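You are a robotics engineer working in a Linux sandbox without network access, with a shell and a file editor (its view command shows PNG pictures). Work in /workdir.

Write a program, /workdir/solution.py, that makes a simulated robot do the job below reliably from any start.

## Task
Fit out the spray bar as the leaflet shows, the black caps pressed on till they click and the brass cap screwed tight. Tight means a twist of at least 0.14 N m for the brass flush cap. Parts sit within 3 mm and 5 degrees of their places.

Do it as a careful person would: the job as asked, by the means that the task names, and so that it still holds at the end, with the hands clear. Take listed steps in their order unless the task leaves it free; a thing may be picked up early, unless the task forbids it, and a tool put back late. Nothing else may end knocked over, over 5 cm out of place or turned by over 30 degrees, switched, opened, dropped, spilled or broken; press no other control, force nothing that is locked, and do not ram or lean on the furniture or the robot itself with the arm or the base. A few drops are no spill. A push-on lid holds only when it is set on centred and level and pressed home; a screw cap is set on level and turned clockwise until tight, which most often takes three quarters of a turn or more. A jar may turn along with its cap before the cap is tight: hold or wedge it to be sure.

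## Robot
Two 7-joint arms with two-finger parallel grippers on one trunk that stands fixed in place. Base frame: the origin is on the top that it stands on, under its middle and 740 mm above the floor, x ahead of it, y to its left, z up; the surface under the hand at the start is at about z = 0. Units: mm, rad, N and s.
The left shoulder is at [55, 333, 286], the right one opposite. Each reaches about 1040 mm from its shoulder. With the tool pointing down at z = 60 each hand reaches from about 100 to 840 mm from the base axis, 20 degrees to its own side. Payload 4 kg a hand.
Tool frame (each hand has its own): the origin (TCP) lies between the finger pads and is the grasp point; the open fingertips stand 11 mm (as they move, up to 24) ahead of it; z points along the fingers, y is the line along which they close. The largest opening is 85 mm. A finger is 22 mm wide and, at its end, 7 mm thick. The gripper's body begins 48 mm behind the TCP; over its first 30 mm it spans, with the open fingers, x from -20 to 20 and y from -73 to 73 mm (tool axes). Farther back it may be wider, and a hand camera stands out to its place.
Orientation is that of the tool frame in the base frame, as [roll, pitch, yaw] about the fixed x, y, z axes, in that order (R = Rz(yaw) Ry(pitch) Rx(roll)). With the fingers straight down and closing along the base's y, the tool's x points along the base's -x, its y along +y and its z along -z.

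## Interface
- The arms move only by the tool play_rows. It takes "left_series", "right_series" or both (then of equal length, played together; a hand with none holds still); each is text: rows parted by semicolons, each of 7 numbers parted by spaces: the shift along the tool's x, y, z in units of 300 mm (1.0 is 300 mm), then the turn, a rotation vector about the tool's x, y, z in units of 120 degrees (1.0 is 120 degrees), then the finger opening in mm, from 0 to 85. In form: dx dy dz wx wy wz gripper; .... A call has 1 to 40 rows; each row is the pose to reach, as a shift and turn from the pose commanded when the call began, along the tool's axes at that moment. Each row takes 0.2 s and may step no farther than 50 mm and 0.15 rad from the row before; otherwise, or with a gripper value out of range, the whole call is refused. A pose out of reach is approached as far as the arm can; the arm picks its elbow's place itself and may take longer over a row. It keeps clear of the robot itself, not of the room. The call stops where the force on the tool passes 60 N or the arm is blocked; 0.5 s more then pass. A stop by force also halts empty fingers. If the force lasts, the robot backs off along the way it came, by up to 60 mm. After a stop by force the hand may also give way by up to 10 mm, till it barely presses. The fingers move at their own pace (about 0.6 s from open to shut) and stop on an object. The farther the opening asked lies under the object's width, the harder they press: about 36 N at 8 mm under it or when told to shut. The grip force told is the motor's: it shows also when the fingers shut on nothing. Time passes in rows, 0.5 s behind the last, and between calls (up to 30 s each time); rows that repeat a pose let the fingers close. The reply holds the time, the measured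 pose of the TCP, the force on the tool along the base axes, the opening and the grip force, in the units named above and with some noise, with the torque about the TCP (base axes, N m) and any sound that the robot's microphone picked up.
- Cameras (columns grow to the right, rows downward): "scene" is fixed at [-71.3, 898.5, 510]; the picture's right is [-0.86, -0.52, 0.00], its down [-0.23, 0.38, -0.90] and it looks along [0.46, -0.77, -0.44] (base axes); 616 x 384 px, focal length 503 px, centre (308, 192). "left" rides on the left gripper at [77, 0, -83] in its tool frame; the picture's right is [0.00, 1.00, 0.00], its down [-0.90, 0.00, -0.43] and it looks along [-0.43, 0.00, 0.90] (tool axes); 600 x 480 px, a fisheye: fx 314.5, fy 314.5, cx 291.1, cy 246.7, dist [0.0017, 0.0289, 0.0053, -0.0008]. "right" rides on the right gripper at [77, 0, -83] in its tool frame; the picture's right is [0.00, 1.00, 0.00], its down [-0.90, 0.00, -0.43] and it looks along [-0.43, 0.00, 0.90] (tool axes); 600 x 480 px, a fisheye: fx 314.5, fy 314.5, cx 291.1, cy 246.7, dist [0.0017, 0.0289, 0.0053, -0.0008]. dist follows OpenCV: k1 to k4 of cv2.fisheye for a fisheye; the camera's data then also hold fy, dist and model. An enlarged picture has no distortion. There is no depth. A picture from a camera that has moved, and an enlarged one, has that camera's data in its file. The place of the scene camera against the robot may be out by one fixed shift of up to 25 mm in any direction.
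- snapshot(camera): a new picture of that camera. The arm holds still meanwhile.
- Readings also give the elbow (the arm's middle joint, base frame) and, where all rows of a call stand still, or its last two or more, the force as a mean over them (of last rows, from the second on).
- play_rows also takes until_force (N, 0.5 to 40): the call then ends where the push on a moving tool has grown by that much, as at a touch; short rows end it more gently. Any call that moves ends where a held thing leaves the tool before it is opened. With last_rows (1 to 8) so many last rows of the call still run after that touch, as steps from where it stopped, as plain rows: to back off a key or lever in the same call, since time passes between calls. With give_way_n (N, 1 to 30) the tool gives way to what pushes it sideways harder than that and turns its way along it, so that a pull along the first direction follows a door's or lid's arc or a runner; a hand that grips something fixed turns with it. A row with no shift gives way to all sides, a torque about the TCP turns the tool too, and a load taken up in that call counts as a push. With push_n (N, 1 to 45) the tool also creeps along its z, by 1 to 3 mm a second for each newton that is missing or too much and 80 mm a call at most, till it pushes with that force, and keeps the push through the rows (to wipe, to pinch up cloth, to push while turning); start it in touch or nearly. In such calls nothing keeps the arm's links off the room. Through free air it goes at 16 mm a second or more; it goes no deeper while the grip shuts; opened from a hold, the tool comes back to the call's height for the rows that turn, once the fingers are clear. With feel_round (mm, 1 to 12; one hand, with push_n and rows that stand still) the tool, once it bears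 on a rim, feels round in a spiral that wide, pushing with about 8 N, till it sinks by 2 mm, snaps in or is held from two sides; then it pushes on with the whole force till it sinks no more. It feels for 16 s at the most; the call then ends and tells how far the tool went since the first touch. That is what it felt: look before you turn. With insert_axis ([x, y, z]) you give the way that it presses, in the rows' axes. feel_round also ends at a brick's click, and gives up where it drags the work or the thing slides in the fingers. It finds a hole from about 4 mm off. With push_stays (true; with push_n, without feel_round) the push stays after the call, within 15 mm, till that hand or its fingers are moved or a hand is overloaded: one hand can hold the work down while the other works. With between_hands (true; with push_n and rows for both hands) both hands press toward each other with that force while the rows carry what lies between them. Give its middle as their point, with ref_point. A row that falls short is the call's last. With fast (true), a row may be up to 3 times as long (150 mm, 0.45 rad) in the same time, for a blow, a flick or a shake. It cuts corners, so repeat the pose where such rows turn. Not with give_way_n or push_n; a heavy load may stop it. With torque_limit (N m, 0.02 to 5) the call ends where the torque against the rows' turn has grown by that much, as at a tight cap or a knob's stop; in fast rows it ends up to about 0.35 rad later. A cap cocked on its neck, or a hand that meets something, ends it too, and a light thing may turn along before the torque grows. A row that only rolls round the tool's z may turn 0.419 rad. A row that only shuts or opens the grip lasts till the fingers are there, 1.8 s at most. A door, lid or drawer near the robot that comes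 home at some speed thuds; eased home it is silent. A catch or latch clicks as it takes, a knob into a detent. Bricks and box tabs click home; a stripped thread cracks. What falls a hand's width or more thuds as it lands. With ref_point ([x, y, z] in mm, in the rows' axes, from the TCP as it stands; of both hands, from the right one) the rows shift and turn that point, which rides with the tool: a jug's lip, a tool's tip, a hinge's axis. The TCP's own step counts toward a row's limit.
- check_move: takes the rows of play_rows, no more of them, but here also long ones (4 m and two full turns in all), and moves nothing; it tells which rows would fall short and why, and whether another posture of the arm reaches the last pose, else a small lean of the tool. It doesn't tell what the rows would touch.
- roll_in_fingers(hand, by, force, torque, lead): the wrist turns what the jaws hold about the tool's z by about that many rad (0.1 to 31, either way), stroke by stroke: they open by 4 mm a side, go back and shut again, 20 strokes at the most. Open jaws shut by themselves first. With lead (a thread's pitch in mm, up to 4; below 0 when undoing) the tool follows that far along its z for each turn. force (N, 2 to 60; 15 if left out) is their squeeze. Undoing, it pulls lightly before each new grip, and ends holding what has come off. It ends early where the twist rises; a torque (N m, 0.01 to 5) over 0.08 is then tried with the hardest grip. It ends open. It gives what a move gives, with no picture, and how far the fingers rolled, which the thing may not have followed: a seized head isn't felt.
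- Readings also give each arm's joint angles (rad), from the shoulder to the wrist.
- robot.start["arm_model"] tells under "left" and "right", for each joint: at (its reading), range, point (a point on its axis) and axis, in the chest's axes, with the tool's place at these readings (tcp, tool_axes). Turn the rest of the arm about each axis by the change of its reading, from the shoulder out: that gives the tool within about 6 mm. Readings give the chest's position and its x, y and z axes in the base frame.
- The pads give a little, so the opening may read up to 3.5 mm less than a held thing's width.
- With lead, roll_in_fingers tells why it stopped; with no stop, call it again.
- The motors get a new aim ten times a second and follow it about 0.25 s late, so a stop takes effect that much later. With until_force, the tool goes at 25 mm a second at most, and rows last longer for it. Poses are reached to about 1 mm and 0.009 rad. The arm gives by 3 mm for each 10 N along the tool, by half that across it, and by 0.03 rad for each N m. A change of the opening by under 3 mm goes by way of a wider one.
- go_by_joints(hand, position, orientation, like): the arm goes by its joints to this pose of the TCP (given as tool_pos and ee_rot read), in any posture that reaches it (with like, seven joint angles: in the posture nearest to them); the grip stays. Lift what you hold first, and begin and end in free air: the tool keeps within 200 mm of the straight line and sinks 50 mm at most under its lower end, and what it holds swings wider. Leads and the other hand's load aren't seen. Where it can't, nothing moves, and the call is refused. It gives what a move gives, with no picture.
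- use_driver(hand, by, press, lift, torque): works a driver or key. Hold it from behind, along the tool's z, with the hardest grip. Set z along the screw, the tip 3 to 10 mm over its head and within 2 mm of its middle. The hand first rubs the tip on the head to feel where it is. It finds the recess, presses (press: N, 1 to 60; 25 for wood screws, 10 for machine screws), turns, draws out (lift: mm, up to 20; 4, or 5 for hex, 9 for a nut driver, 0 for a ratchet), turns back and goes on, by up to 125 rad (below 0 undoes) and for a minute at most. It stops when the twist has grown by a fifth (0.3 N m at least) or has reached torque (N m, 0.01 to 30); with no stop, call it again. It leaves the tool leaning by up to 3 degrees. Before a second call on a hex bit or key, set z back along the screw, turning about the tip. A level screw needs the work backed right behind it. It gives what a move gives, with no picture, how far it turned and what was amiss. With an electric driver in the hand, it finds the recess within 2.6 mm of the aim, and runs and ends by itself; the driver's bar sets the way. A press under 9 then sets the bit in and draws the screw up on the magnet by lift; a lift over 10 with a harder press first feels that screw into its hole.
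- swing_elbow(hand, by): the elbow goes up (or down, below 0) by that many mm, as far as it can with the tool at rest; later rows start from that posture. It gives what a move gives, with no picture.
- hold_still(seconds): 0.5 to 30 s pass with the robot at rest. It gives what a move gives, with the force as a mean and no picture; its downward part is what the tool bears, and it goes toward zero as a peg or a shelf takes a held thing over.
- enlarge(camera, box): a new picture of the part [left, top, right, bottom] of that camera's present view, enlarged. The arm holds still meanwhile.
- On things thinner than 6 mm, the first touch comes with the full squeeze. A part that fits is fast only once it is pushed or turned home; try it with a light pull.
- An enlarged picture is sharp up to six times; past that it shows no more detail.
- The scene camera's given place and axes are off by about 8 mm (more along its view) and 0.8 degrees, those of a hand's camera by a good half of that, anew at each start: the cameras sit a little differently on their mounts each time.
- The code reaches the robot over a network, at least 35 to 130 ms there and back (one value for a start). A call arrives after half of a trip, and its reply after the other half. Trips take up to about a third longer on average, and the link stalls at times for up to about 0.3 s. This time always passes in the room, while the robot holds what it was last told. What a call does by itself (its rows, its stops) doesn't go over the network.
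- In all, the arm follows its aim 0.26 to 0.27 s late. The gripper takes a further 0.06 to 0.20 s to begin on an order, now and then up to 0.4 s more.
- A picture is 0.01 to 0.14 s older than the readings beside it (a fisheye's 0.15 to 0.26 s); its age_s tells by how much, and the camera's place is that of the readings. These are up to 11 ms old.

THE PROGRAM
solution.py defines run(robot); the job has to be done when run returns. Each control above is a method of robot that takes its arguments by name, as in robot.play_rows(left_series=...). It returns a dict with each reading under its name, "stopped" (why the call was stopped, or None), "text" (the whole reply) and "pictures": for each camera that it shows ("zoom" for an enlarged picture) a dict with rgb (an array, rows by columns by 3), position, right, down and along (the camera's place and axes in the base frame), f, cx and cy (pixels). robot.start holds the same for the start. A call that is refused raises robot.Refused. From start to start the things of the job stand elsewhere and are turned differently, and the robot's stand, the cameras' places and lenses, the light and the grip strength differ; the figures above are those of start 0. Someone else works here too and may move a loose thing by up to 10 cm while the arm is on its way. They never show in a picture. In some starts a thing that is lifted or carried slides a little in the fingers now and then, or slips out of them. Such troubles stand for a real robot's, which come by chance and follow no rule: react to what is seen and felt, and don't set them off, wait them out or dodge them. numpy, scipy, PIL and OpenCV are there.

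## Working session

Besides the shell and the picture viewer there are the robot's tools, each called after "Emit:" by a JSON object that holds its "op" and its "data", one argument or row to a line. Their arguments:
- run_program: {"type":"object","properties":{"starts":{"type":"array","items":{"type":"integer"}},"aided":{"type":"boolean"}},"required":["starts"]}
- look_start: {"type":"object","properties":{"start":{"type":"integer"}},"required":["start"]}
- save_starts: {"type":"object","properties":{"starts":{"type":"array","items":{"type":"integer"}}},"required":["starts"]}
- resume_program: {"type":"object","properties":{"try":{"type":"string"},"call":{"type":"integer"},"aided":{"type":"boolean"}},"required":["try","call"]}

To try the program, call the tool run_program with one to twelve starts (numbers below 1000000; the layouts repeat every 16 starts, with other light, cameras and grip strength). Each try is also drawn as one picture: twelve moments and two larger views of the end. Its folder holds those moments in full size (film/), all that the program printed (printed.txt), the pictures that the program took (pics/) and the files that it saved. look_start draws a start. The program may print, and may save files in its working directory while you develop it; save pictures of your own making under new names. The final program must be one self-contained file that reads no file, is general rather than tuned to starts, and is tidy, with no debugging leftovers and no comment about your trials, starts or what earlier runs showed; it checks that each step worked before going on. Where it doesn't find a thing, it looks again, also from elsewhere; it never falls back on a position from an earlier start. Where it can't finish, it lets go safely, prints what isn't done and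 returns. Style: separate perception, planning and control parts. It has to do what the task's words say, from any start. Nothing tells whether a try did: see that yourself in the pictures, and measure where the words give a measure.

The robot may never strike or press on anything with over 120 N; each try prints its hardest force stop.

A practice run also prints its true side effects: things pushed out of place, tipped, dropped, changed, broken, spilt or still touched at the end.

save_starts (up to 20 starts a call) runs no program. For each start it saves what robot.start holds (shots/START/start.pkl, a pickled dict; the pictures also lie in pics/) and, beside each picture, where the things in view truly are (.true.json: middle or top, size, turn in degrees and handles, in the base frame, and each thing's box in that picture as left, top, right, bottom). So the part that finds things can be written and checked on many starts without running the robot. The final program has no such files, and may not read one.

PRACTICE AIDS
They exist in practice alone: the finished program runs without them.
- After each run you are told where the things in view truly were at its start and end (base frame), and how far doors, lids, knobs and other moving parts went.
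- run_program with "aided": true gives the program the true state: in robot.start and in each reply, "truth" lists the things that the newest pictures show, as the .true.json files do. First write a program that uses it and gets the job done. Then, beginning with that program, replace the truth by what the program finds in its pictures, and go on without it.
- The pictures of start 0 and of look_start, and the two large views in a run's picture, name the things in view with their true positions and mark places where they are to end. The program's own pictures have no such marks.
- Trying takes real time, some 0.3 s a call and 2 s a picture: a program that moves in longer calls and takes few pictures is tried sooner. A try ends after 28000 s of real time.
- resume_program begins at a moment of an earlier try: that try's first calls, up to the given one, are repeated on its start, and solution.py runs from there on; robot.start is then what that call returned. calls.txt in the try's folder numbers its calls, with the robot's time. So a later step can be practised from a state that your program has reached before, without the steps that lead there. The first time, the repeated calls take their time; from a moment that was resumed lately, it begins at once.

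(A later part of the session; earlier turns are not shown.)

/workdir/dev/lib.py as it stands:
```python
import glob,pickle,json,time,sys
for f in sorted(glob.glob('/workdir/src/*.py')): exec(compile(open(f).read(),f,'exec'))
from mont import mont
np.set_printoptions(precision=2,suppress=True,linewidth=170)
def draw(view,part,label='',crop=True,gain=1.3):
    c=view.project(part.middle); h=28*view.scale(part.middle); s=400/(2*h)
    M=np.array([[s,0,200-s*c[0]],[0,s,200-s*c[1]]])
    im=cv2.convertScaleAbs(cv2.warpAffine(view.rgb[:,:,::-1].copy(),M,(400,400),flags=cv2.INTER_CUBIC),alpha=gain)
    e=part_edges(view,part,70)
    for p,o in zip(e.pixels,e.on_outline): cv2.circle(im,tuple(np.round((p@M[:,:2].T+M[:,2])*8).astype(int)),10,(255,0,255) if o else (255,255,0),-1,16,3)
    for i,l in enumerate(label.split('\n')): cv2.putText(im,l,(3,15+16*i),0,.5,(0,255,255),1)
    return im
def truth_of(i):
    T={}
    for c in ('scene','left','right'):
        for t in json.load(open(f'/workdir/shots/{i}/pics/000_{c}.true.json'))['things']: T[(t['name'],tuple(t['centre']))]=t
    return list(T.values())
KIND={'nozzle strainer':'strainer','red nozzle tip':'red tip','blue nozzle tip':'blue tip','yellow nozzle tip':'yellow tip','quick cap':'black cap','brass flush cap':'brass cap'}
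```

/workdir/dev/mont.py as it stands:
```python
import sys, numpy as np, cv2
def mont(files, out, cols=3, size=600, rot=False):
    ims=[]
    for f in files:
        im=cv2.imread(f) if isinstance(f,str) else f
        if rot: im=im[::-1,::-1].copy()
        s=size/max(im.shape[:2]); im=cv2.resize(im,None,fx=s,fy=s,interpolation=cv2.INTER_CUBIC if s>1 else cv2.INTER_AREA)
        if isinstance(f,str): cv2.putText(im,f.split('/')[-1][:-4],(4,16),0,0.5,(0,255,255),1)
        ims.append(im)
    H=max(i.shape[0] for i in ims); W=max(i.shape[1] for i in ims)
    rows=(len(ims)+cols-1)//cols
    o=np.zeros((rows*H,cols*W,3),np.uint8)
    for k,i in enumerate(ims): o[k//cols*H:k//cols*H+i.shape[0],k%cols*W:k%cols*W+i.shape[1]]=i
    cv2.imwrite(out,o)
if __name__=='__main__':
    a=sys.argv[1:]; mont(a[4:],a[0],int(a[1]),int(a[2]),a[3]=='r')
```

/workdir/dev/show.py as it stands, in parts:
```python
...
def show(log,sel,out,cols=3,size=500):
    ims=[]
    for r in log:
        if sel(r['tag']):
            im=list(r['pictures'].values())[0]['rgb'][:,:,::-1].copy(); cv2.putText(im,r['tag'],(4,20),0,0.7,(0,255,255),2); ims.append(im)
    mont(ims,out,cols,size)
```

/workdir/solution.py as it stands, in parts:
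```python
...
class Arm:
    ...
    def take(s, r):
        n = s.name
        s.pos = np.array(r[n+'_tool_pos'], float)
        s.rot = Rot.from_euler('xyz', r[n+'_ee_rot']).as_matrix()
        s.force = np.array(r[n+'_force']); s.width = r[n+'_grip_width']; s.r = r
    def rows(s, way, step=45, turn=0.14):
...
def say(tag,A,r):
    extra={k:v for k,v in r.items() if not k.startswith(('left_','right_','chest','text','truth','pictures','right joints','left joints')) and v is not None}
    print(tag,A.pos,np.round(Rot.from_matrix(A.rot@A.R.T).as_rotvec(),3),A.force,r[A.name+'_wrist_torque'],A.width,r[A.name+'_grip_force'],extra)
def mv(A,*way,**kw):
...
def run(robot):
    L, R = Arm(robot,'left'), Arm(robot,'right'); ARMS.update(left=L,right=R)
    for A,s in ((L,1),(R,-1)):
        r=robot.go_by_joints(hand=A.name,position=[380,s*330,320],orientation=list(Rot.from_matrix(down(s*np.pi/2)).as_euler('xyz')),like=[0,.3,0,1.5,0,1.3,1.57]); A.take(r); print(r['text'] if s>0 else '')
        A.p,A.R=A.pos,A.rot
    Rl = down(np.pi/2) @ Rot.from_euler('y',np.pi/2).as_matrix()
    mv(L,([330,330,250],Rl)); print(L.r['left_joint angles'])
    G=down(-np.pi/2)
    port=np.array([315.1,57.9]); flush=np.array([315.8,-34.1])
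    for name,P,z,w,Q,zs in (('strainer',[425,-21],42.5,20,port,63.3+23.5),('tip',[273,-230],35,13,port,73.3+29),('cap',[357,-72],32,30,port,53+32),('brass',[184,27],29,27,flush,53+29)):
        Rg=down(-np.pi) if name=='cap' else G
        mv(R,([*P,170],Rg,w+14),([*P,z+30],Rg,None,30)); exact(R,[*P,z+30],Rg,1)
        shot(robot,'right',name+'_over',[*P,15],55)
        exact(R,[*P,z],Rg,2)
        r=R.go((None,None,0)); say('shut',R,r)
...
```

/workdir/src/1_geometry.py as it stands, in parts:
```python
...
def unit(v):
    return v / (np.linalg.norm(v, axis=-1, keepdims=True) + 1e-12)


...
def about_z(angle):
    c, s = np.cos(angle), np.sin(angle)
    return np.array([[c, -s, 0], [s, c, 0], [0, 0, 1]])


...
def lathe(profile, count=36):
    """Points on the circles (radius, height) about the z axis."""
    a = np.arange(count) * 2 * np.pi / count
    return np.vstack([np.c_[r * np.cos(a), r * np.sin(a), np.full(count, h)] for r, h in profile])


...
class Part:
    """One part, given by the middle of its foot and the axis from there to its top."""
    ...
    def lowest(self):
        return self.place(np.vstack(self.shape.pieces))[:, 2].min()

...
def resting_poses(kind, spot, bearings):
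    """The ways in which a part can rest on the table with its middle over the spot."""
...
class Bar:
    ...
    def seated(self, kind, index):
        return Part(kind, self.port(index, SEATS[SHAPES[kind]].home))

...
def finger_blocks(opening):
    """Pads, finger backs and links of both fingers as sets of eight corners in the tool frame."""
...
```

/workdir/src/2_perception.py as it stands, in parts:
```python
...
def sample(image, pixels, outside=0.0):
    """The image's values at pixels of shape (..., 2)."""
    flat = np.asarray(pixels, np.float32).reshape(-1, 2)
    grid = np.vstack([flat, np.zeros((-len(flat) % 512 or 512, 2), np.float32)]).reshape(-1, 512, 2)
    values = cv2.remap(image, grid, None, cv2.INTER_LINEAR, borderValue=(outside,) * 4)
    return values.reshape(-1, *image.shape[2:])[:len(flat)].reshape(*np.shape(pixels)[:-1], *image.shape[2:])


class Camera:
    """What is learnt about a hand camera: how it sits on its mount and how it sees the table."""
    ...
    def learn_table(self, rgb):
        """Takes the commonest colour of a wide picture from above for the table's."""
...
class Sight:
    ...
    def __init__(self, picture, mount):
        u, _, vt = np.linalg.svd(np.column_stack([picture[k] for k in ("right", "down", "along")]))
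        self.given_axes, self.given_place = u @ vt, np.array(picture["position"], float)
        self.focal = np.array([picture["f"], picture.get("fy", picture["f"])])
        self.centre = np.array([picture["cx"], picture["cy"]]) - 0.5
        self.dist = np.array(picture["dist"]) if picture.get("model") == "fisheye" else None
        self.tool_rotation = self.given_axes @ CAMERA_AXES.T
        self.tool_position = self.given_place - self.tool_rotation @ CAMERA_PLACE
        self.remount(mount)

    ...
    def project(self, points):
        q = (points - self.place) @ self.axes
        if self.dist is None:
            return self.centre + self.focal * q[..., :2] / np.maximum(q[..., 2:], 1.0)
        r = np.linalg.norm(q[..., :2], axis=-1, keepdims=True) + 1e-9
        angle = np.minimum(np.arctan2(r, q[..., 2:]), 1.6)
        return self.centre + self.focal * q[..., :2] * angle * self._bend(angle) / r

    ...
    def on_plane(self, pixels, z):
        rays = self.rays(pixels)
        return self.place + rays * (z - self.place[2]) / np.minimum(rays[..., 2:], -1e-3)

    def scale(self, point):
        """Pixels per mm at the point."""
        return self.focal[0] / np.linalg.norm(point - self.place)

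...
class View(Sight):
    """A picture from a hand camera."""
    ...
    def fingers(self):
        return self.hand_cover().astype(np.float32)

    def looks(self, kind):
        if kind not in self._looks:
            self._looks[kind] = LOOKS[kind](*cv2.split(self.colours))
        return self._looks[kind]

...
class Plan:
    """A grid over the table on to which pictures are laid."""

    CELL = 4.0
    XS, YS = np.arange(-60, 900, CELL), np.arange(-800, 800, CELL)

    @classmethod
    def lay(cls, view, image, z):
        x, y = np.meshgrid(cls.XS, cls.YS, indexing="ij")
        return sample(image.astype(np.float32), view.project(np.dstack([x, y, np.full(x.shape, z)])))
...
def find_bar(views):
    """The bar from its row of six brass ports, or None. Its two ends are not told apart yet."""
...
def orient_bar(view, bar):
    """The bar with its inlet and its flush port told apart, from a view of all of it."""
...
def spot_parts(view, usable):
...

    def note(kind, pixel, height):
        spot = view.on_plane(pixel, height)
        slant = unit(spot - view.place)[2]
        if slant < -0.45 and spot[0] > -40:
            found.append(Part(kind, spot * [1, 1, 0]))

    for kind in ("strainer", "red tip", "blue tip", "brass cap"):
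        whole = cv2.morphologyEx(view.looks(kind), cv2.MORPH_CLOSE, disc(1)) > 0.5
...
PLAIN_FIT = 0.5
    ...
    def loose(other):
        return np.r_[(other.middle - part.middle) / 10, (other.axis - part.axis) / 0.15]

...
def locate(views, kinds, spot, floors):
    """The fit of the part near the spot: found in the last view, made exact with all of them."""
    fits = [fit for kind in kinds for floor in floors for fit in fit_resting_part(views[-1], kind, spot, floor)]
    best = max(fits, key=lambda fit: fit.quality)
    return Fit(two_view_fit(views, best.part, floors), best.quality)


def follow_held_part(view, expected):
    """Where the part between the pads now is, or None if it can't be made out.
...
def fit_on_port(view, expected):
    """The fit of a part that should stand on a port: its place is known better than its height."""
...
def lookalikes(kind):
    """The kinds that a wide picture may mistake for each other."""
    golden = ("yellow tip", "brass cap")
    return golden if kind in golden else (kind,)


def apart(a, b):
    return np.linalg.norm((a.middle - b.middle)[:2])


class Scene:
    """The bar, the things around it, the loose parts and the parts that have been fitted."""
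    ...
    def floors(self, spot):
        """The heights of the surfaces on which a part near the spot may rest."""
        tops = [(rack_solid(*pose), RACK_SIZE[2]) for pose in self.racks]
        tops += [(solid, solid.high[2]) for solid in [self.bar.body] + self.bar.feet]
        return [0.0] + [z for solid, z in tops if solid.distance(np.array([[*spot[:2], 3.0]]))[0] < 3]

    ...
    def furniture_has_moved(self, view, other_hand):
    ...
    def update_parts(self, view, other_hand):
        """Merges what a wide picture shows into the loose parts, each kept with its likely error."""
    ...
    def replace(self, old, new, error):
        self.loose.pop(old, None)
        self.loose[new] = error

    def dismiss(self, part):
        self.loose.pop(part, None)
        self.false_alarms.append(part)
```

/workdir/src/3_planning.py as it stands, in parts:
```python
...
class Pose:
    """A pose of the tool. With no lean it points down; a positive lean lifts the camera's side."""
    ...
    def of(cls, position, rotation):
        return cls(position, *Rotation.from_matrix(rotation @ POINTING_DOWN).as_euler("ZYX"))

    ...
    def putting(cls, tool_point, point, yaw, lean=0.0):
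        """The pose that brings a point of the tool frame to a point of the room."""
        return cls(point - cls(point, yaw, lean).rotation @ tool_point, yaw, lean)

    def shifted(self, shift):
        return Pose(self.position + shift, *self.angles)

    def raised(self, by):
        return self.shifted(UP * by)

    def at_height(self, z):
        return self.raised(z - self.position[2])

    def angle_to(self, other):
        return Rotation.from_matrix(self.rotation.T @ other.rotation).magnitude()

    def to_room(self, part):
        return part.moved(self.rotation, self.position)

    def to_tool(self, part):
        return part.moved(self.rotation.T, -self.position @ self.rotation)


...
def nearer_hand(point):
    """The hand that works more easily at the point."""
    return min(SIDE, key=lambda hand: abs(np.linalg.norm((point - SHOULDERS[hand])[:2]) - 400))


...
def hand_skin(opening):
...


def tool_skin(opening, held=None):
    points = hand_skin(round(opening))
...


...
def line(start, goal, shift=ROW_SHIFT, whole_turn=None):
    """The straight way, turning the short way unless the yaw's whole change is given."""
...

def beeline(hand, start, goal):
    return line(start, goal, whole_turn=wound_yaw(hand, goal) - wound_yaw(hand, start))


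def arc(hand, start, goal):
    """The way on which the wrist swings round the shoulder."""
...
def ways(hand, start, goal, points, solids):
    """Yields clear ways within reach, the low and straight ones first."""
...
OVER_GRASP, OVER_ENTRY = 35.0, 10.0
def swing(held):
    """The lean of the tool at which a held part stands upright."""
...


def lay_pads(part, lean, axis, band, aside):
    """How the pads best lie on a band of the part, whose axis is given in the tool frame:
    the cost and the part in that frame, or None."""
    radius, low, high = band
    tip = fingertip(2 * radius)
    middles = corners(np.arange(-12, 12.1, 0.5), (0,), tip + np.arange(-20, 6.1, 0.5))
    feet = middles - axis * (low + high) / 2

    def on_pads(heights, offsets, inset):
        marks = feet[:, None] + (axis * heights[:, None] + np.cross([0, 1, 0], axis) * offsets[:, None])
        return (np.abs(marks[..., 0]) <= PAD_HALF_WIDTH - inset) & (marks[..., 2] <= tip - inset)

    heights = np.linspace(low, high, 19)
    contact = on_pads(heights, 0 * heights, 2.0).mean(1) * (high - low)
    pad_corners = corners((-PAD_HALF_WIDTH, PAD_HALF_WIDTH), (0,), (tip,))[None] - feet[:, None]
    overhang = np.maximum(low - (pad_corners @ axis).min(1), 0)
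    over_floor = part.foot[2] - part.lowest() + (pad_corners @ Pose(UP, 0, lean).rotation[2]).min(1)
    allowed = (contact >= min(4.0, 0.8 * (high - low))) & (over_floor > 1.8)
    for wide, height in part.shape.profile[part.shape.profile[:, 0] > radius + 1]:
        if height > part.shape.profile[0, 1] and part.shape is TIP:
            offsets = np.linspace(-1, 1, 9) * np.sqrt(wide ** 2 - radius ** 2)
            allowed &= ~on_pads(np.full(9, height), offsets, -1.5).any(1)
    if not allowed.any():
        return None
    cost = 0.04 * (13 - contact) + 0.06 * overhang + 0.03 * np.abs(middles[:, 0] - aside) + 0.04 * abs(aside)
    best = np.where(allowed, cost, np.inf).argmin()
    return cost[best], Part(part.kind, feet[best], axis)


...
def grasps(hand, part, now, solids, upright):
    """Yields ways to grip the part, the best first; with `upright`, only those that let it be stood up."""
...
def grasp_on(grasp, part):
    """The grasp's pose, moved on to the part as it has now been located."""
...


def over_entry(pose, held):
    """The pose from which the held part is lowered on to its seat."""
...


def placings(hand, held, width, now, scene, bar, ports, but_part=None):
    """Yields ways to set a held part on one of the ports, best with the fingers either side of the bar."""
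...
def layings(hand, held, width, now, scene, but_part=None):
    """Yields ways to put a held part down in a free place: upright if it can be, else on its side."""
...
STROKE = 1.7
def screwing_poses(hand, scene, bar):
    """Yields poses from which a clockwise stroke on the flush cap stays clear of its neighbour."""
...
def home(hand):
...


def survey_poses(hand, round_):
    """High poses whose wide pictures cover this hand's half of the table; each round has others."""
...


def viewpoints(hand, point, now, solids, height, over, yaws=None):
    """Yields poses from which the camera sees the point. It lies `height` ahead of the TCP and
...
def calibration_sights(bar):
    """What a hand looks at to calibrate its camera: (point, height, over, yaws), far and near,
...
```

View /workdir/view/a.png

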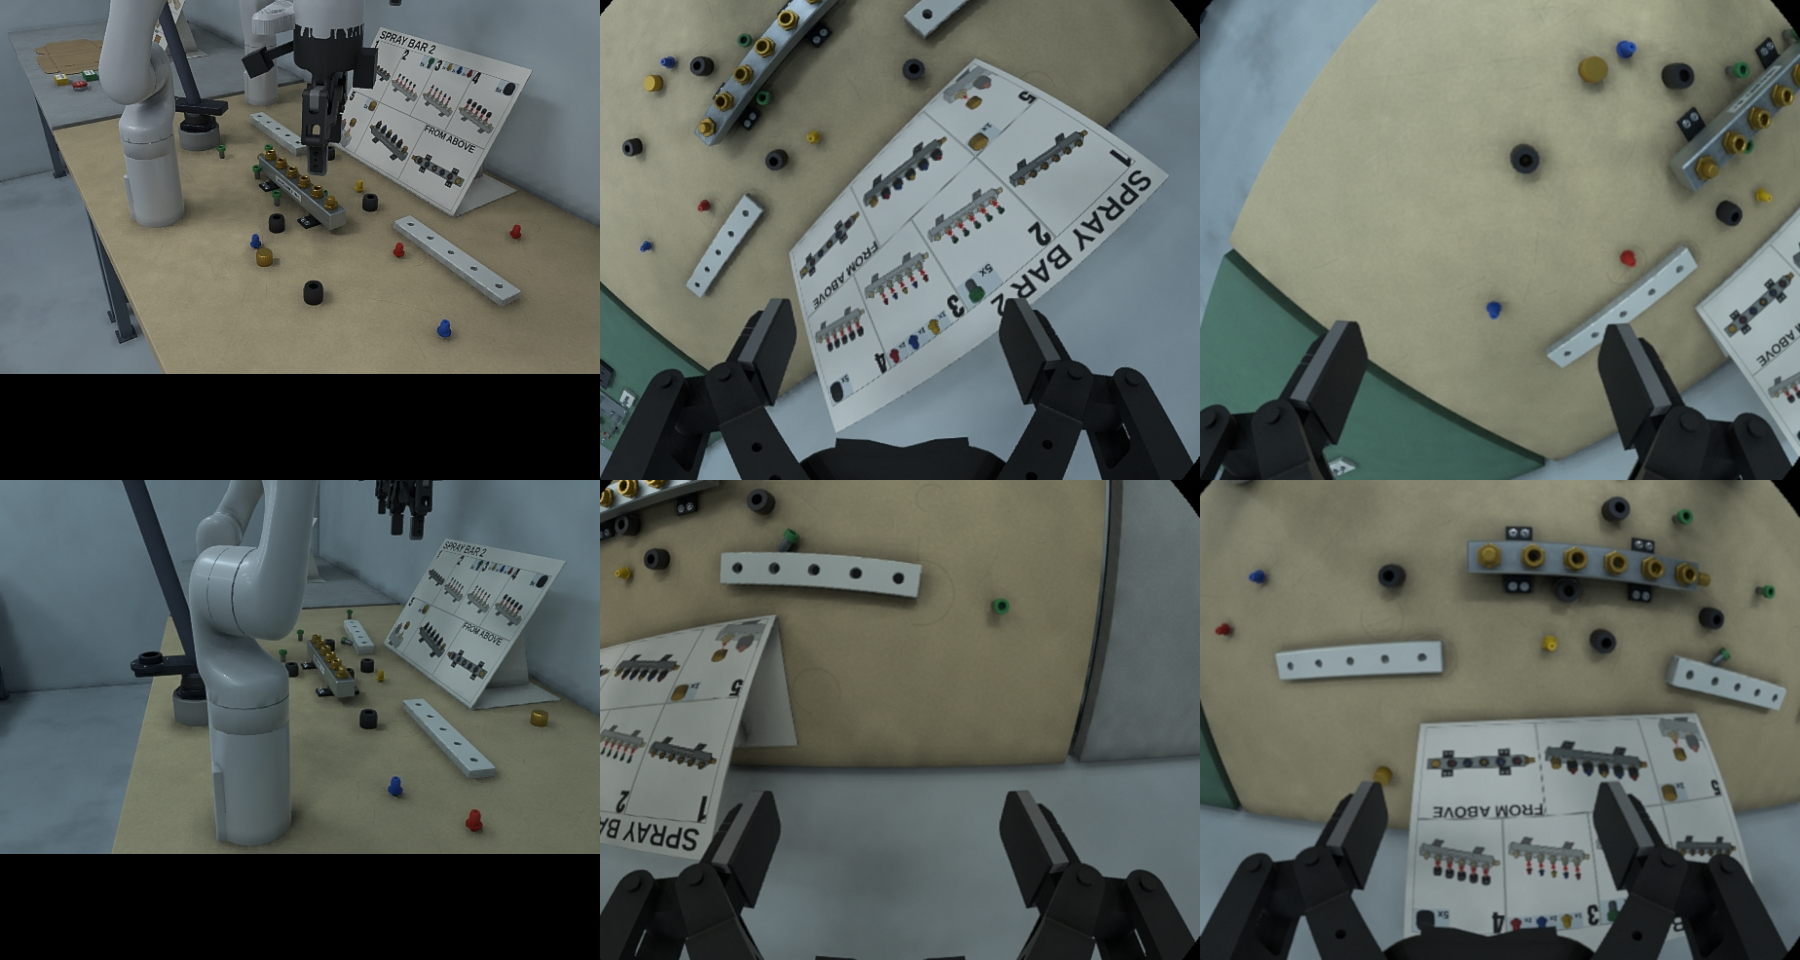

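```bash
cd /workdir && cat > src/4_control.py <<'E'


# ======================================================================================
# Control: the arms and the job
# ======================================================================================

class Trouble(Exception):
    """An attempt went wrong in a way that a fresh look may mend."""


class GiveUp(Exception):
    """The job can't be taken further."""


SIDEWAYS_STIFFNESS = 6.7
WIDE_OPEN = 85.0
ELBOW_UP = [0, 0.3, 0, 1.5, 0, 1.3, 1.57]


class Arm:
    """One arm with its gripper and camera. `held` is the part in its fingers, in the tool frame."""

    def __init__(self, robot, hand, readings):
        self.robot, self.hand, self.readings = robot, hand, readings
        self.camera = Camera(robot.start["pictures"][hand])
        self.bar = None
        self.grip, self.held, self.held_width = WIDE_OPEN, None, 0.0
        self.offset = np.zeros(3)

    def read(self, name):
        return np.array(self.readings[f"{self.hand}_{name}"], float)

    @property
    def pose(self):
        """The tool's pose, in the same terms as the pictures of its camera."""
        return Pose.of(self.read("tool_pos") + self.offset, Rotation.from_euler("xyz", self.read("ee_rot")).as_matrix())

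    @property
    def width(self):
        return float(self.read("grip_width"))

    def has_hold(self):
        return self.held is not None and abs(self.width - self.held_width) < 3.6

    def outline(self):
        pose = self.pose
        return [block @ pose.rotation.T + pose.position for block in finger_blocks(self.width) + HAND_BLOCKS]

    def series(self, poses):
        start, rows = self.pose, []
        for pose in poses:
            shift = (pose.position - start.position) @ start.rotation / 300
            spin = Rotation.from_matrix(start.rotation.T @ pose.rotation).as_rotvec() / np.radians(120)
            rows.append(" ".join(f"{value:.6f}" for value in (*shift, *spin, self.grip)))
        return {f"{self.hand}_series": "; ".join(rows)}

    def play(self, poses, **options):
        """Plays the poses as rows and returns the last reply."""
        while True:
            start = self.pose
            count = next((i for i, pose in enumerate(poses[:40]) if start.angle_to(pose) > 2.9), 40)
            try:
                reply = self.robot.play_rows(**self.series(poses[:count]), **options)
            except self.robot.Refused as refusal:
                raise Trouble(f"a move was refused: {refusal}") from refusal
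            self.readings.update(reply)
            poses = poses[count:]
            if self.held is not None and not self.has_hold():
                raise Trouble(f"the {self.held.kind} slipped out of the fingers")
            if reply["stopped"] or not poses:
                return reply

    def move(self, way, **options):
        """Follows the way to its end, or raises Trouble."""
        reply = self.play(way + way[-1:], **options)
        pose = self.pose
        if np.linalg.norm(pose.position - way[-1].position) > 3.5 or pose.angle_to(way[-1]) > 0.04:
            raise Trouble(f"the {self.hand} hand did not get there: {reply['stopped'] or 'out of reach'}")

    def rise(self, by):
        self.move(line(self.pose, self.pose.raised(by), 25))

    def set_grip(self, opening):
        self.grip = min(opening, WIDE_OPEN)
        self.play([self.pose])

    def let_go(self, opening):
        self.held = None
        self.set_grip(opening)

    def reaches(self, poses):
        """Whether the robot finds that it can pass through the poses."""
        every = -(-len(poses) // 40)
        try:
            return "fall short" not in self.robot.check_move(**self.series(poses[::-every][::-1]))["text"]
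        except self.robot.Refused:
            return False

    def is_contorted(self):
        joints = self.read("joint angles")
        return abs(joints[2]) > 1.3 or abs(joints[4]) > 1.9 or joints[1] < -1.0

    def go_by_joints(self, pose):
        angles = Rotation.from_matrix(pose.rotation).as_euler("xyz")
        self.readings.update(self.robot.go_by_joints(
            hand=self.hand, position=pose.position.tolist(), orientation=angles.tolist(), like=ELBOW_UP))

    def _view(self, picture):
        view = View(picture, self.camera, self.width)
        self.offset = view.tool_position - self.read("tool_pos")
        return view

    def look_around(self):
        picture = self.robot.snapshot(camera=self.hand)["pictures"][self.hand]
        if len(self.camera.table_tints) < 4:
            self.camera.learn_table(picture["rgb"])
        return self._view(picture)

    def look_at(self, point, radius):
        """An enlarged picture of the space within the radius of the point."""
        pose = self.pose
        sight = self.camera.sight(pose.position, pose.rotation)
        half = np.clip(radius * sight.scale(point), 50, 200)
        centre = np.clip(sight.project(point), half, self.camera.size - half)
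        box = [int(value) for value in (*(centre - half), *(centre + half))]
        return self._view(self.robot.enlarge(camera=self.hand, box=box)["pictures"]["zoom"])


Task = namedtuple("Task", "arm grasp placing")


class Job:
    """Works through the leaflet, checking each step before the next."""

    SPARE_ATTEMPTS = 12

    def __init__(self, robot):
        self.robot, readings = robot, dict(robot.start)
        self.arms = {hand: Arm(robot, hand, readings) for hand in SIDE}
        self.scene = Scene()
        self.active = None
        self.surveys = 0
        self.setbacks = []
        self.twist = 0.0

    def run(self):
        self.get_ready()
        self.persist(self.survey)
        for arm in sorted(self.arms.values(), key=lambda arm: arm is not self.active):
            self.persist(self.calibrate, arm)
        for step in STEPS:
            self.do_step(step)
        self.persist(self.tighten)
        self.persist(self.inspect)

    def persist(self, action, *arguments, attempts=4):
        for _ in range(attempts):
            try:
                return action(*arguments)
            except Trouble as trouble:
                self.recover(trouble)
        raise GiveUp(f"{action.__name__} failed {attempts} times")

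    def unfinished(self):
        missing = [f"{kind} on port {port + 1}" for step in STEPS for port, kind in self.open_ports(step).items()]
        return missing + ([] if self.twist >= TIGHT_TWIST else ["tightening the brass cap"])

    # ---- Getting about ----

    def other(self, arm):
        return self.arms["left" if arm.hand == "right" else "right"]

    def get_ready(self):
        """Lifts both hands over everything and brings them home with the elbows up."""
        for arm in self.arms.values():
            if arm.pose.position[2] < 360:
                arm.play(line(arm.pose, arm.pose.at_height(home(arm.hand).position[2])))
        waiting = list(self.arms.values())
        for _ in range(4):
            if waiting:
                try:
                    waiting[0].go_by_joints(home(waiting[0].hand))
                    waiting.pop(0)
                except self.robot.Refused:
                    waiting.reverse()

    def use(self, arm):
        """Sends the other arm home, so that only one is over the table."""
        if self.active is not None and self.active is not arm:
            self.park(self.active)
        self.active = arm
        return arm

    def park(self, arm):
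        self.travel(arm, home(arm.hand))
        if arm.is_contorted():
            try:
                arm.go_by_joints(home(arm.hand))
            except self.robot.Refused:
                pass

    def find_way(self, arm, goal, beyond=(), start=None, held=None):
        """A clear way to the goal that the robot confirms along with the poses beyond it, or None."""
        start, held = start or arm.pose, held or arm.held
        points = tool_skin(arm.held_width if held is not None else max(arm.width, arm.grip), held)
        for _, way in zip(range(4), ways(arm.hand, start, goal, points, self.scene.solids())):
            if arm.reaches(way + list(beyond)):
                return way
        return None

    def travel(self, arm, goal):
        way = self.find_way(arm, goal)
        if way is None:
            raise Trouble(f"no clear way for the {arm.hand} hand")
        arm.move(way)

    def travel_to_any(self, arm, goals, most=6):
        for _, goal in zip(range(most), goals):
            way = self.find_way(arm, goal)
            if way is not None:
                arm.move(way)
                return True
        return False

    def recover(self, trouble):
        """Frees the hand after a failed attempt and looks at what is under it."""
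        print(f"Trying again: {trouble}")
        arm = self.active
        if arm is None:
            return
        try:
            if arm.has_hold():
                self.put_down(arm)
            arm.let_go(max(arm.width + 6, 30))
            if arm.pose.position[2] < 230:
                arm.play(line(arm.pose, arm.pose.at_height(230), 25))
            if arm.is_contorted():
                self.park(arm)
            if self.scene.bar is not None:
                self.scene.update_parts(arm.look_around(), self.other(arm).outline())
        except Trouble as further:
            print(f"While recovering: {further}")

    # ---- Looking ----

    def survey(self):
        """Looks over the whole table with both hands."""
        views, hands = [], []
        round_, self.surveys = self.surveys, self.surveys + 1
        for arm in sorted(self.arms.values(), key=lambda arm: arm is not self.active):
            self.use(arm).grip = WIDE_OPEN
            for pose in survey_poses(arm.hand, round_):
                if self.travel_to_any(arm, [pose, pose.shifted([50, 0, 0])]):
                    views.append(arm.look_around())
                    hands.append(self.other(arm).outline())
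        if self.scene.bar is None:
            self.scene.bar = find_bar(views) if views else None
        if self.scene.bar is None or not views:
            raise Trouble("the bar was not seen")
        self.scene.survey(views, hands)

    def calibrate(self, arm):
        """Finds how the arm's camera sits and where the ports are for this arm."""
        self.use(arm).grip = WIDE_OPEN
        views, bar = [], self.scene.bar
        for point, height, over, yaws in calibration_sights(bar):
            if self.travel_to_any(arm, viewpoints(arm.hand, point, arm.pose, self.scene.solids(), height, over, yaws)):
                views.append(arm.look_at(point, 155 if height > 100 else 110))
        if len(views) < 3:
            raise Trouble("too few views of the bar")
        bar = self.other(arm).bar or orient_bar(views[0], bar)
        mount, bar, misfit = calibrate(views, bar, range(FLUSH_PORT))
        if misfit > 0.8:
            raise Trouble("the views of the bar disagree")
        arm.camera.mount, arm.bar, self.scene.bar = mount, bar, bar

    def examine(self, part, arm):
        """Goes over the part and locates it closely. Returns it with the picture."""
        scene = self.scene
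        for arm in (arm, self.other(arm)):
            self.use(arm).grip = 50.0
            if self.travel_to_any(arm, viewpoints(arm.hand, part.middle, arm.pose, scene.solids(), 140, 70)):
                break
        else:
            raise Trouble(f"no view of a {part.kind}")
        wide, other_hand = arm.look_around(), self.other(arm).outline()
        if scene.furniture_has_moved(wide, other_hand):
            self.survey()
            return None, None
        scene.update_parts(wide, other_hand)
        near = [p for p in scene.loose if p.kind in lookalikes(part.kind) and apart(p, part) < 40]
        if not near:
            raise Trouble(f"a {part.kind} is no longer where it was")
        part = min(near, key=lambda p: apart(p, part))
        view = arm.look_at(part.middle, 40)
        fit = locate([view], lookalikes(part.kind), part.middle, scene.floors(part.middle))
        if fit.quality < PLAIN_FIT - 0.15:
            scene.dismiss(part)
            raise Trouble(f"what looked like a {part.kind} is none")
        scene.replace(part, fit.part, 1.0)
        return fit.part, view

    # ---- One step of the leaflet ----

    def open_ports(self, step):
        return {port: kind for port, kind in step.items() if all(p.kind != kind for p in self.scene.fitted[port])}

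    def do_step(self, step):
        attempts = 2 * len(step) + self.SPARE_ATTEMPTS
        while self.open_ports(step):
            attempts -= 1
            if attempts < 0:
                raise GiveUp("too many attempts failed")
            try:
                self.fit_next(self.open_ports(step))
            except Trouble as trouble:
                self.recover(trouble)

    def choose(self, kinds):
        """The part to take next, or None: one on the active hand's side that has given no trouble."""
        def cost(part):
            switch = self.active is None or nearer_hand(part.middle) != self.active.hand
            troubles = sum(apart(part, other) < 20 for other in self.setbacks)
            off_bar = np.linalg.norm(part.middle - self.scene.bar.origin)
            return 2 * troubles + switch + 4 * (part.kind not in kinds) + off_bar / 1000

        def worth_a_look(part):
            doubtful = self.scene.loose[part] > 1.0 and any(kind in kinds for kind in lookalikes(part.kind))
            return part.kind in kinds or doubtful

        return min(filter(worth_a_look, self.scene.loose), key=cost, default=None)

    def fit_next(self, open_ports):
        part = self.choose(set(open_ports.values()))
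        if part is None:
            self.survey()
            return
        self.setbacks.append(part)
        part, view = self.examine(part, self.arms[nearer_hand(part.middle)])
        ports = [port for port, kind in open_ports.items() if part is not None and kind == part.kind]
        if not ports:
            return
        task = self.pick(part, view, ports)
        if task.placing.port is None:
            self.put_down(task.arm)
        else:
            self.place(task.arm, ports)
        self.setbacks.pop()

    def plan(self, part, ports):
        """An arm, a grasp and a placing for the part, and the way to it. If it can't go on to a
        port from where it lies, the task is to put it down in a better way first."""
        scene, solids = self.scene, self.scene.solids(but_part=part)
        for direct in (True, False):
            for arm in (self.active, self.other(self.active)):
                now, checks = arm.pose, 0
                for _, grasp in zip(range(40), grasps(arm.hand, part, now, solids, direct)):
                    if direct:
                        options = placings(arm.hand, grasp.held, grasp.width, grasp.pose, scene, arm.bar, ports, part)
                    else:
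                        options = layings(arm.hand, grasp.held, grasp.width, grasp.pose, scene, part)
                    placing = next(options, None)
                    if placing is None:
                        continue
                    self.use(arm).grip = grasp.opening
                    lifted = grasp.pose.raised(80)
                    onward = arc(arm.hand, lifted, placing.pose.raised(70)) + [placing.pose]
                    way = self.find_way(arm, grasp.pose.raised(OVER_GRASP), [grasp.pose] * 3 + [lifted] + onward)
                    if way is not None:
                        return Task(arm, grasp, placing), way
                    checks += 1
                    if checks > 8:
                        break
        raise Trouble(f"no way to take a {part.kind}")

    def pick(self, part, view, ports):
        """Takes up the part, after a last look from just over it."""
        scene = self.scene
        for _ in range(3):
            task, way = self.plan(part, ports)
            arm, grasp = task.arm, task.grasp
            arm.move(way)
            close = arm.look_at(part.middle, 32)
            fit = locate([view, close], [part.kind], part.middle, scene.floors(part.middle))
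            if fit.quality < PLAIN_FIT - 0.15:
                raise Trouble(f"the {part.kind} is not under the hand")
            scene.replace(part, fit.part, 1.0)
            as_planned = np.linalg.norm(fit.part.middle - part.middle) < 4 and fit.part.axis @ part.axis > np.cos(0.2)
            part = fit.part
            if as_planned:
                break
        else:
            raise Trouble(f"the {part.kind} could not be located")

        pose = grasp_on(grasp, part)
        above = pose.raised(OVER_GRASP - 6)
        arm.move(line(arm.pose, above) + line(above, pose, 5), until_force=5)
        arm.set_grip(0.0)
        arm.held, arm.held_width = centred(arm.pose.to_tool(part)), grasp.width
        if not arm.has_hold():
            arm.let_go(grasp.opening)
            raise Trouble(f"the fingers missed the {part.kind}")
        del scene.loose[part]
        arm.rise(max(50 - part.lowest(), 20))
        return task

    def check_held(self, arm):
        """Looks at the held part. Tells whether it has swung in the fingers."""
        expected = arm.pose.to_room(arm.held)
        view = arm.look_at(expected.middle, 28)
        part = follow_held_part(view, expected)
        if part is None:
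            raise Trouble(f"the {expected.kind} does not sit in the fingers as it should")
        arm.held = centred(arm.pose.to_tool(part))
        return part.axis @ expected.axis < np.cos(0.12)

    def put_down(self, arm):
        """Puts the held part down on a free place of the table."""
        for _, laying in zip(range(6), layings(arm.hand, arm.held, arm.held_width, arm.pose, self.scene)):
            way = self.find_way(arm, laying.pose.raised(OVER_GRASP + 15), [laying.pose])
            if way is not None:
                arm.move(way)
                arm.play(line(arm.pose, laying.pose.raised(-0.5), 4), until_force=3)
                part = arm.pose.to_room(arm.held)
                arm.let_go(arm.held_width + 12)
                self.scene.loose[part] = 5.0
                arm.rise(60)
                return
        raise Trouble(f"no place to put the {arm.held.kind} down")

    def place(self, arm, ports):
        """Carries the held part to one of the ports, seats it, lets go and checks it."""
        placing = self.carry(arm, ports)
        part = arm.bar.seated(arm.held.kind, placing.port)
        self.seat(arm, placing)
        arm.let_go(arm.held_width + 9)
        arm.rise(50)
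        self.check_seated(arm, part, placing.port)

    def carry(self, arm, ports):
        """Brings the held part upright over a port, with its place in the fingers known."""
        for _ in range(4):
            options = placings(arm.hand, arm.held, arm.held_width, arm.pose, self.scene, arm.bar, ports)
            for _, placing in zip(range(8), options):
                way = self.find_way(arm, over_entry(placing.pose, arm.held), [placing.pose])
                if way is not None:
                    break
            else:
                raise Trouble(f"no way to bring the {arm.held.kind} on to a port")
            arm.move(way)
            if not self.check_held(arm):
                return placing
        raise Trouble(f"the {arm.held.kind} keeps swinging in the fingers")

    def seat(self, arm, placing):
        """Lowers the held part on to its seat, giving way where it rubs, and presses it home."""
        shape, yaw = arm.held.shape, placing.pose.yaw
        seat, nudge = SEATS[shape], np.zeros(3)

        def aim(z):
            return Pose.putting(arm.held.foot, arm.bar.port(placing.port, z) + nudge, yaw, swing(arm.held))

        def foot_height():
            return arm.pose.to_room(arm.held).foot[2]

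        heard = ""
        for attempt in range(6):
            top = aim(min(foot_height(), seat.entry + 3))
            reply = arm.play(line(arm.pose, top, 8) + line(top, aim(seat.rest - 2.5), 3), until_force=9)
            heard += reply.get("heard") or ""
            if foot_height() < seat.rest + 1.8:
                break
            sideways = arm.read("force") * [1, 1, 0]
            if np.linalg.norm(sideways) > 2 and attempt % 3 < 2:
                nudge += sideways / SIDEWAYS_STIFFNESS + 0.3 * unit(sideways)
            elif shape in (STRAINER, TIP) and foot_height() < seat.entry - 2.5:
                return
            else:
                heard += self.feel_for_seat(arm)
                nudge = (arm.pose.to_room(arm.held).foot - arm.bar.port(placing.port)) * [1, 1, 0]
                if foot_height() > seat.entry - 2.5 or attempt == 2:
                    arm.move(line(arm.pose, over_entry(aim(seat.rest), arm.held), 15))
                    self.check_held(arm)
                    nudge = np.zeros(3)
        else:
            arm.rise(seat.entry + OVER_ENTRY - foot_height())
            raise Trouble(f"the {arm.held.kind} would not go on to port {placing.port + 1}")
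        for depth in (7, 11) if shape is QUICK_CAP else ():
            if not heard:
                heard = arm.play(line(arm.pose, arm.pose.raised(-depth), 2), until_force=30).get("heard") or ""

    @staticmethod
    def feel_for_seat(arm):
        down = (-UP @ arm.pose.rotation).round(4).tolist()
        reply = arm.play([arm.pose] * 2, push_n=9, feel_round=3, insert_axis=down)
        return reply.get("heard") or ""

    def check_seated(self, arm, part, port):
        """Looks at a part that has been let go of on a port, and books it as fitted or as loose."""
        fit = fit_on_port(arm.look_at(part.middle, 32), part)
        seat = SEATS[part.shape]
        highest = seat.rest + 1.8 if part.shape is not QUICK_CAP else seat.home + 1.8
        if fit.quality > PLAIN_FIT - 0.1 and fit.part.foot[2] < highest and fit.part.axis[2] > np.cos(0.07):
            self.scene.fitted[port].append(part)
            return
        self.scene.loose[fit.part] = 1.0
        raise Trouble(f"the {part.kind} does not sit on port {port + 1}")

    # ---- The brass cap and the last look ----

    def tighten(self):
        """Screws the brass cap down, stroke by stroke, until the twist is well over the least asked."""
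        for arm in (self.active, self.other(self.active)):
            starts = list(screwing_poses(arm.hand, self.scene, arm.bar))
            if starts:
                self.use(arm).grip = 2 * FLUSH_CAP.radius + 8
            for start in starts:
                end = Pose(start.position, start.yaw - STROKE)
                way = self.find_way(arm, start.raised(40), [start] + line(start, end))
                if way is not None:
                    arm.move(way)
                    return self.screw(arm, start)
        raise Trouble("no way to turn the brass cap")

    def screw(self, arm, start):
        seat, opening = SEATS[FLUSH_CAP], arm.grip
        arm.move(line(arm.pose, start.raised(seat.rest - seat.home - 1), 5), until_force=5)
        for stroke in range(24):
            arm.set_grip(2 * FLUSH_CAP.radius - 5)
            if abs(arm.width - 2 * FLUSH_CAP.radius) > 3:
                raise Trouble("the brass cap is not between the fingers")
            reply = arm.play(rolled(arm.pose.raised(-0.7), STROKE, 0.25), torque_limit=0.08)
            if reply["stopped"]:
                arm.set_grip(0.0)
                arm.play(rolled(arm.pose, 0.4, 0.02), torque_limit=0.2)
                self.twist = float(arm.read("wrist_torque")[2])
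                if self.twist >= 1.25 * TIGHT_TWIST:
                    break
            arm.set_grip(opening)
            height = max(seat.rest - seat.home - 1 - 0.4 * stroke, 0)
            arm.move(line(arm.pose, start.raised(height)))
        arm.set_grip(opening)
        arm.rise(50)
        if self.twist < 1.25 * TIGHT_TWIST:
            raise Trouble("the brass cap did not come tight")

    def inspect(self):
        """Looks at the top part on each port."""
        arm = self.active
        for port in (4.5, 2.5, 0.5):
            point = arm.bar.port(port, 75)
            if not self.travel_to_any(arm, viewpoints(arm.hand, point, arm.pose, self.scene.solids(), 80, 10)):
                continue
            view = arm.look_at(point, 55)
            for k in (int(port), int(port) + 1):
                part = arm.bar.seated(self.scene.fitted[k][-1].kind, k)
                fit = fit_on_port(view, part)
                if fit.quality < PLAIN_FIT - 0.15 or fit.part.foot[2] > part.foot[2] + 2.5:
                    print(f"The {part.kind} on port {k + 1} does not look home.")

    def withdraw(self):
        """Leaves both hands empty and clear of the work."""
        arm = self.active
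        if arm is not None:
            try:
                if arm.has_hold():
                    self.put_down(arm)
                self.park(arm)
            except Trouble as trouble:
                print(f"While withdrawing: {trouble}")


def run(robot):
    job = Job(robot)
    try:
        job.run()
    except GiveUp as reason:
        print(f"Stopping: {reason}.")
    job.withdraw()
    missing = job.unfinished()
    if missing:
        print("Not done: " + ", ".join(missing) + ".")
    else:
        print(f"The spray bar is fitted out; the brass cap took a twist of {job.twist:.2f} N m.")
E
python3 - <<'E'
p='src/3_planning.py'; s=open(p).read()
s=s.replace('''def beeline(hand, start, goal):''','''def rolled(start, angle, step):
    """The start, and poses that roll the tool about its own axis from there."""
    angles = np.linspace(0, angle, int(np.ceil(abs(angle) / step)) + 1)
    return [Pose.of(start.position, start.rotation @ about_z(a)) for a in angles]


def beeline(hand, start, goal):''')
s=s.replace('''def lay_pads(''','''def centred(held):
    """A part in the tool frame as the shut pads leave it: midway between them."""
    return Part(held.kind, held.foot * [1, 0, 1], held.axis * [1, 0, 1])


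def lay_pads(''')
s=s.replace('''    for wide, height in part.shape.profile[part.shape.profile[:, 0] > radius + 1]:
        if height > part.shape.profile[0, 1] and part.shape is TIP:
            offsets = np.linspace(-1, 1, 9) * np.sqrt(wide ** 2 - radius ** 2)
            allowed &= ~on_pads(np.full(9, height), offsets, -1.5).any(1)
''','''    for wide, height in part.shape.profile[part.shape.profile[:, 0] > radius + 1]:
        offsets = np.linspace(-1, 1, 9) * np.sqrt(wide ** 2 - radius ** 2)
        allowed &= ~on_pads(np.full(9, height), offsets, -1.5).any(1)
''')
open(p,'w').write(s)

p='src/2_perception.py'; s=open(p).read()
s=s.replace('''    def note(kind, pixel, height):
        spot = view.on_plane(pixel, height)
        slant = unit(spot - view.place)[2]
        if slant < -0.45 and spot[0] > -40:
            found.append(Part(kind, spot * [1, 1, 0]))
''','''    def note(kind, pixel, height):
        spot = view.on_plane(pixel, height)
        around = view.project(lathe([(30, 0), (45, 0), (60, 0)], 24) + spot * [1, 1, 0])
        on_table = sample(view.looks("table"), around).mean() > 0.2
        if on_table and unit(spot - view.place)[2] < -0.45 and spot[0] > -40:
            found.append(Part(kind, spot * [1, 1, 0]))
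''')
open(p,'w').write(s)
E
cat > dev/trace.py <<'E'


# ---- dev trace ----
import pickle, time, traceback
np.set_printoptions(precision=2, suppress=True, linewidth=200)
REC, LOG = [], []
def say(*a): LOG.append(' '.join(str(x) for x in a))
_print = print
def print(*a):
    say('!!', *a); _print(*a)
class Recorder:
    def __init__(s, robot):
        s.robot, s.start, s.Refused, s.n, s.t, s.pics = robot, robot.start, robot.Refused, 0, 0, 0
    def __getattr__(s, name):
        def call(**kw):
            s.n += 1
            try: r = getattr(s.robot, name)(**kw)
            except s.Refused as e:
                REC.append((name, kw, str(e))); say(s.n, name, 'REFUSED', e); raise
            q = dict(r)
            if r.get('pictures'):
                q['pictures'] = {k: dict(v, rgb=cv2.imencode('.png', v['rgb'])[1]) for k, v in r['pictures'].items()}
            REC.append((name, kw, q)); s.t = r.get('t', s.t)
            h = 'left' if 'left_series' in kw or kw.get('hand') == 'left' else 'right'
            if name == 'check_move':
                if 'fall short' in r['text']: say(s.n, '    check', r['text'][:200])
            elif name in ('snapshot', 'enlarge'): say(s.n, '   ', name, kw)
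            else:
                rows = kw.get(h+'_series', '').split(';')
                p = Pose.of(r[h+'_tool_pos'], Rotation.from_euler('xyz', r[h+'_ee_rot']).as_matrix())
                extra = {k: v for k, v in r.items() if not k.startswith(('left_', 'right_', 'chest', 'text', 'truth', 'pictures')) and v is not None and k != 't'}
                say(s.n, '  t=%.1f' % s.t, name[:4], h[0], len(rows), {k: v for k, v in kw.items() if not k.endswith('series') and k not in ('like','orientation','position','hand')} or '', p.position.round(1), np.degrees(p.angles).round(1),
                    'F', r[h+'_force'], 'T', r[h+'_wrist_torque'], 'w', r[h+'_grip_width'], r[h+'_grip_force'], 'q', np.round(r[h+'_joint angles'], 1), extra or '')
            return r
        return call
Part.__repr__ = lambda p: '%s%s%s' % (p.kind, p.foot.round(1), p.axis.round(2))
Pose.__repr__ = lambda p: '%s%s' % (p.position.round(1), np.degrees(p.angles).round(0))
Bar.__repr__ = lambda b: 'Bar%s %.4f' % (b.origin[:2].round(2), b.bearing)
def traced(name, show=lambda a, r: r):
    f = globals()[name]
    def g(*a, **k):
        t = time.process_time(); r = f(*a, **k); say('     ', name, show(a, r), '%.1fs' % (time.process_time()-t)); return r
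    globals()[name] = g
for n in ('locate', 'fit_on_port', 'find_bar', 'find_leaflet', 'find_racks', 'orient_bar'): traced(n)
traced('calibrate', lambda a, r: (r[0]*[1, 1, 1, 1e3, 1e3, 1e3], r[1], round(r[2], 2)))
traced('fit_held_part', lambda a, r: 'q %.2f shift %s tilt %s' % (r.quality, (r.part.foot-a[1].foot) @ a[0].tool_rotation, (r.part.axis-a[1].axis) @ a[0].tool_rotation))
def traced_method(cls, name, before=None, after=None):
    f = getattr(cls, name)
    def g(self, *a, **k):
        if before: say('>', name, before(self, a))
        t = time.process_time(); r = f(self, *a, **k)
        if after: say('<', name, after(self, r), '%.1fs' % (time.process_time()-t))
        return r
    g.__name__ = name; setattr(cls, name, g)
traced_method(Job, 'survey', lambda s, a: '', lambda s, r: sorted((p.kind, *map(int, p.foot[:2].round())) for p in s.scene.loose))
traced_method(Job, 'examine', lambda s, a: (a[0], a[1].hand))
traced_method(Job, 'plan', None, lambda s, r: (r[0].arm.hand, r[0].grasp, r[0].placing))
traced_method(Job, 'seat', lambda s, a: (a[0].held, a[1], a[0].bar.port(a[1].port), a[0].offset))
traced_method(Job, 'tighten', lambda s, a: '')
traced_method(Job, 'put_down', lambda s, a: '')
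_run = run
def run(robot):
    t = time.time(); rec = Recorder(robot)
    try: _run(rec)
    except Exception: print(traceback.format_exc())
    finally:
        _print('sim %.0f s, real %.0f s, cpu %.0f s, calls %d' % (rec.t, time.time()-t, time.process_time(), rec.n))
        open('log.txt', 'w').write('\n'.join(LOG)+'\n')
        pickle.dump((dict(robot.start), REC), open('rec.pkl', 'wb'))
E
cat > dev/build.sh <<'E'
#!/bin/bash
# build.sh            -> clean solution.py
# build.sh dev [extra.py] -> with trace (and an extra patch file)
cd /workdir
cat src/*.py > solution.py
if [ "$1" = dev ]; then cat dev/trace.py >> solution.py; [ -n "$2" ] && cat "$2" >> solution.py; fi
python3 -c "import ast;ast.parse(open('/workdir/solution.py').read())"
E
chmod +x dev/build.sh
cat > dev/t2.py <<'E'
from lib import *
import sys
Part.__repr__ = lambda p: '%s%s%s' % (p.kind, p.foot.round(1), p.axis.round(2))
Pose.__repr__ = lambda p: '%s%s' % (p.position.round(1), np.degrees(p.angles).round(0))
sc=Scene(); sc.bar=Bar(314.7,80.6,-np.pi/2); sc.leaflet=np.array([490,0,-np.pi/2])
def test(p,hand=None):
    hand=hand or nearer_hand(p.middle); t=time.time()
    for direct in (True,False):
        for n,g in zip(range(40),grasps(hand,p,home(hand),sc.solids(p),direct)):
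            pl=next(placings(hand,g.held,g.width,g.pose,sc,sc.bar,range(5)) if direct else layings(hand,g.held,g.width,g.pose,sc),None)
            if pl:
                w=next(ways(hand,g.pose.raised(50),pl.pose.raised(40),tool_skin(g.width,g.held),sc.solids()),None)
                print(p,hand,n,'\n    ',g,pl,w and len(w),'%.1fs'%(time.time()-t)); return
    print(p,'NONE','%.1fs'%(time.time()-t))
print(len(hand_skin(30)))
for k in ('strainer','red tip','black cap','brass cap'):
    for p in resting_poses(k,np.array([380,-200.]),[0,2,4]): test(p)
for xy in ((53,-79),(84,-67),(146,330),(127,273),(95,227),(140,-305),(169,-228),(314.7+32.5,80),(718,-250),(451,618)): test(Part('black cap',[*xy,0]))
print([ (h,list(screwing_poses(h,sc,sc.bar))[:1]) for h in SIDE])
sc.fitted[4].append(sc.bar.seated('black cap',4)); sc.fitted[4].append(sc.bar.seated('red tip',4))
print([ (h,list(screwing_poses(h,sc,sc.bar))[:1]) for h in SIDE])
for h in SIDE:
    now=home(h)
    for pt,hh,o,y in calibration_sights(sc.bar):
        now=next(viewpoints(h,pt,now,sc.solids(),hh,o,y)); print(h,now)
E
cd dev && python3 t2.py
```

```text
2672
strainer[ 380. -200.    0.][0. 0. 1.] right 0 
     Grasp(pose=[ 380.  -200.    44.1][-90.   0.   0.], held=strainer[ 0.   0.  44.1][ 0.  0. -1.], width=20, opening=34) Placing(pose=[314.7  11.6  88.5][-90.   0.   0.], port=4) 6 0.3s
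strainer[ 380. -200.   29.][-0. -0. -1.] NONE 0.3s
strainer[ 365.8 -200.     6.3][0.98 0.   0.19] right 0 
     Grasp(pose=[ 403.6 -200.    28.3][ 0. 20.  0.], held=strainer[28.   0.  33.7][-0.86  0.   -0.51], width=20, opening=34) Placing(pose=[318.5  -2.4  85.7][105. -59.   0.], port=4) 38 0.2s
strainer[ 385.9 -212.9    6.3][-0.41  0.89  0.19] right 0 
     Grasp(pose=[ 370.2 -178.5   28.3][295. -20.   0.], held=strainer[-28.    0.   33.7][ 0.86 -0.   -0.51], width=20, opening=34) Placing(pose=[314.7  43.1  85.7][-90.  59.   0.], port=3) 14 0.1s
strainer[ 389.3 -189.2    6.3][-0.64 -0.74  0.19] right 0 
     Grasp(pose=[ 370.6 -210.8   32. ][-131.    0.    0.], held=strainer[28.6  0.  25.7][-0.98  0.   -0.19], width=20, opening=34) Placing(pose=[ 352.8 -212.4   32. ][240.   0.   0.], port=None) 2 0.3s
red tip[ 380. -200.    0.][0. 0. 1.] right 0 
     Grasp(pose=[ 380. -200.   35.][-90.   0.   0.], held=red tip[ 0.  0. 35.][ 0.  0. -1.], width=13.0, opening=27.0) Placing(pose=[314.7  11.6 102.2][-90.   0.   0.], port=4) 6 0.5s
red tip[ 380.  -200.    25.7][-0. -0. -1.] right 0 
     Grasp(pose=[ 380.  -192.2   27.5][-90. -40.   0.], held=red tip[-4.8  0.   6.4][ 0.64 -0.    0.77], width=20, opening=34) Placing(pose=[ 366.1 -170.5   27. ][300.  35.   0.], port=None) 11 0.4s
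red tip[ 367.6 -200.    12. ][ 0.97  0.   -0.26] right 0 
     Grasp(pose=[ 392.9 -200.    27.7][180. -10.   0.], held=red tip[-22.2   0.   19.9][ 1.   -0.    0.09], width=13.0, opening=27.0) Placing(pose=[ 372.9 -200.    27.7][180. -10.   0.], port=None) 1 0.4s
red tip[ 385.2 -211.3   12. ][-0.4   0.88 -0.26] right 0 
     Grasp(pose=[ 376.2 -191.8   25.9][115.  50.   0.], held=red tip[ 3.1  0.  25.4][-0.82  0.   -0.58], width=20, opening=34) Placing(pose=[319.6  -6.7  84.4][105. -55.   0.], port=4) 15 0.1s
red tip[ 388.1 -190.6   12. ][-0.63 -0.73 -0.26] right 0 
     Grasp(pose=[ 371.6 -209.7   27.7][-131.   10.    0.], held=red tip[22.2  0.  19.9][-1.    0.    0.09], width=13.0, opening=27.0) Placing(pose=[ 360.  -212.9   27.7][270.  10.   0.], port=None) 6 0.4s
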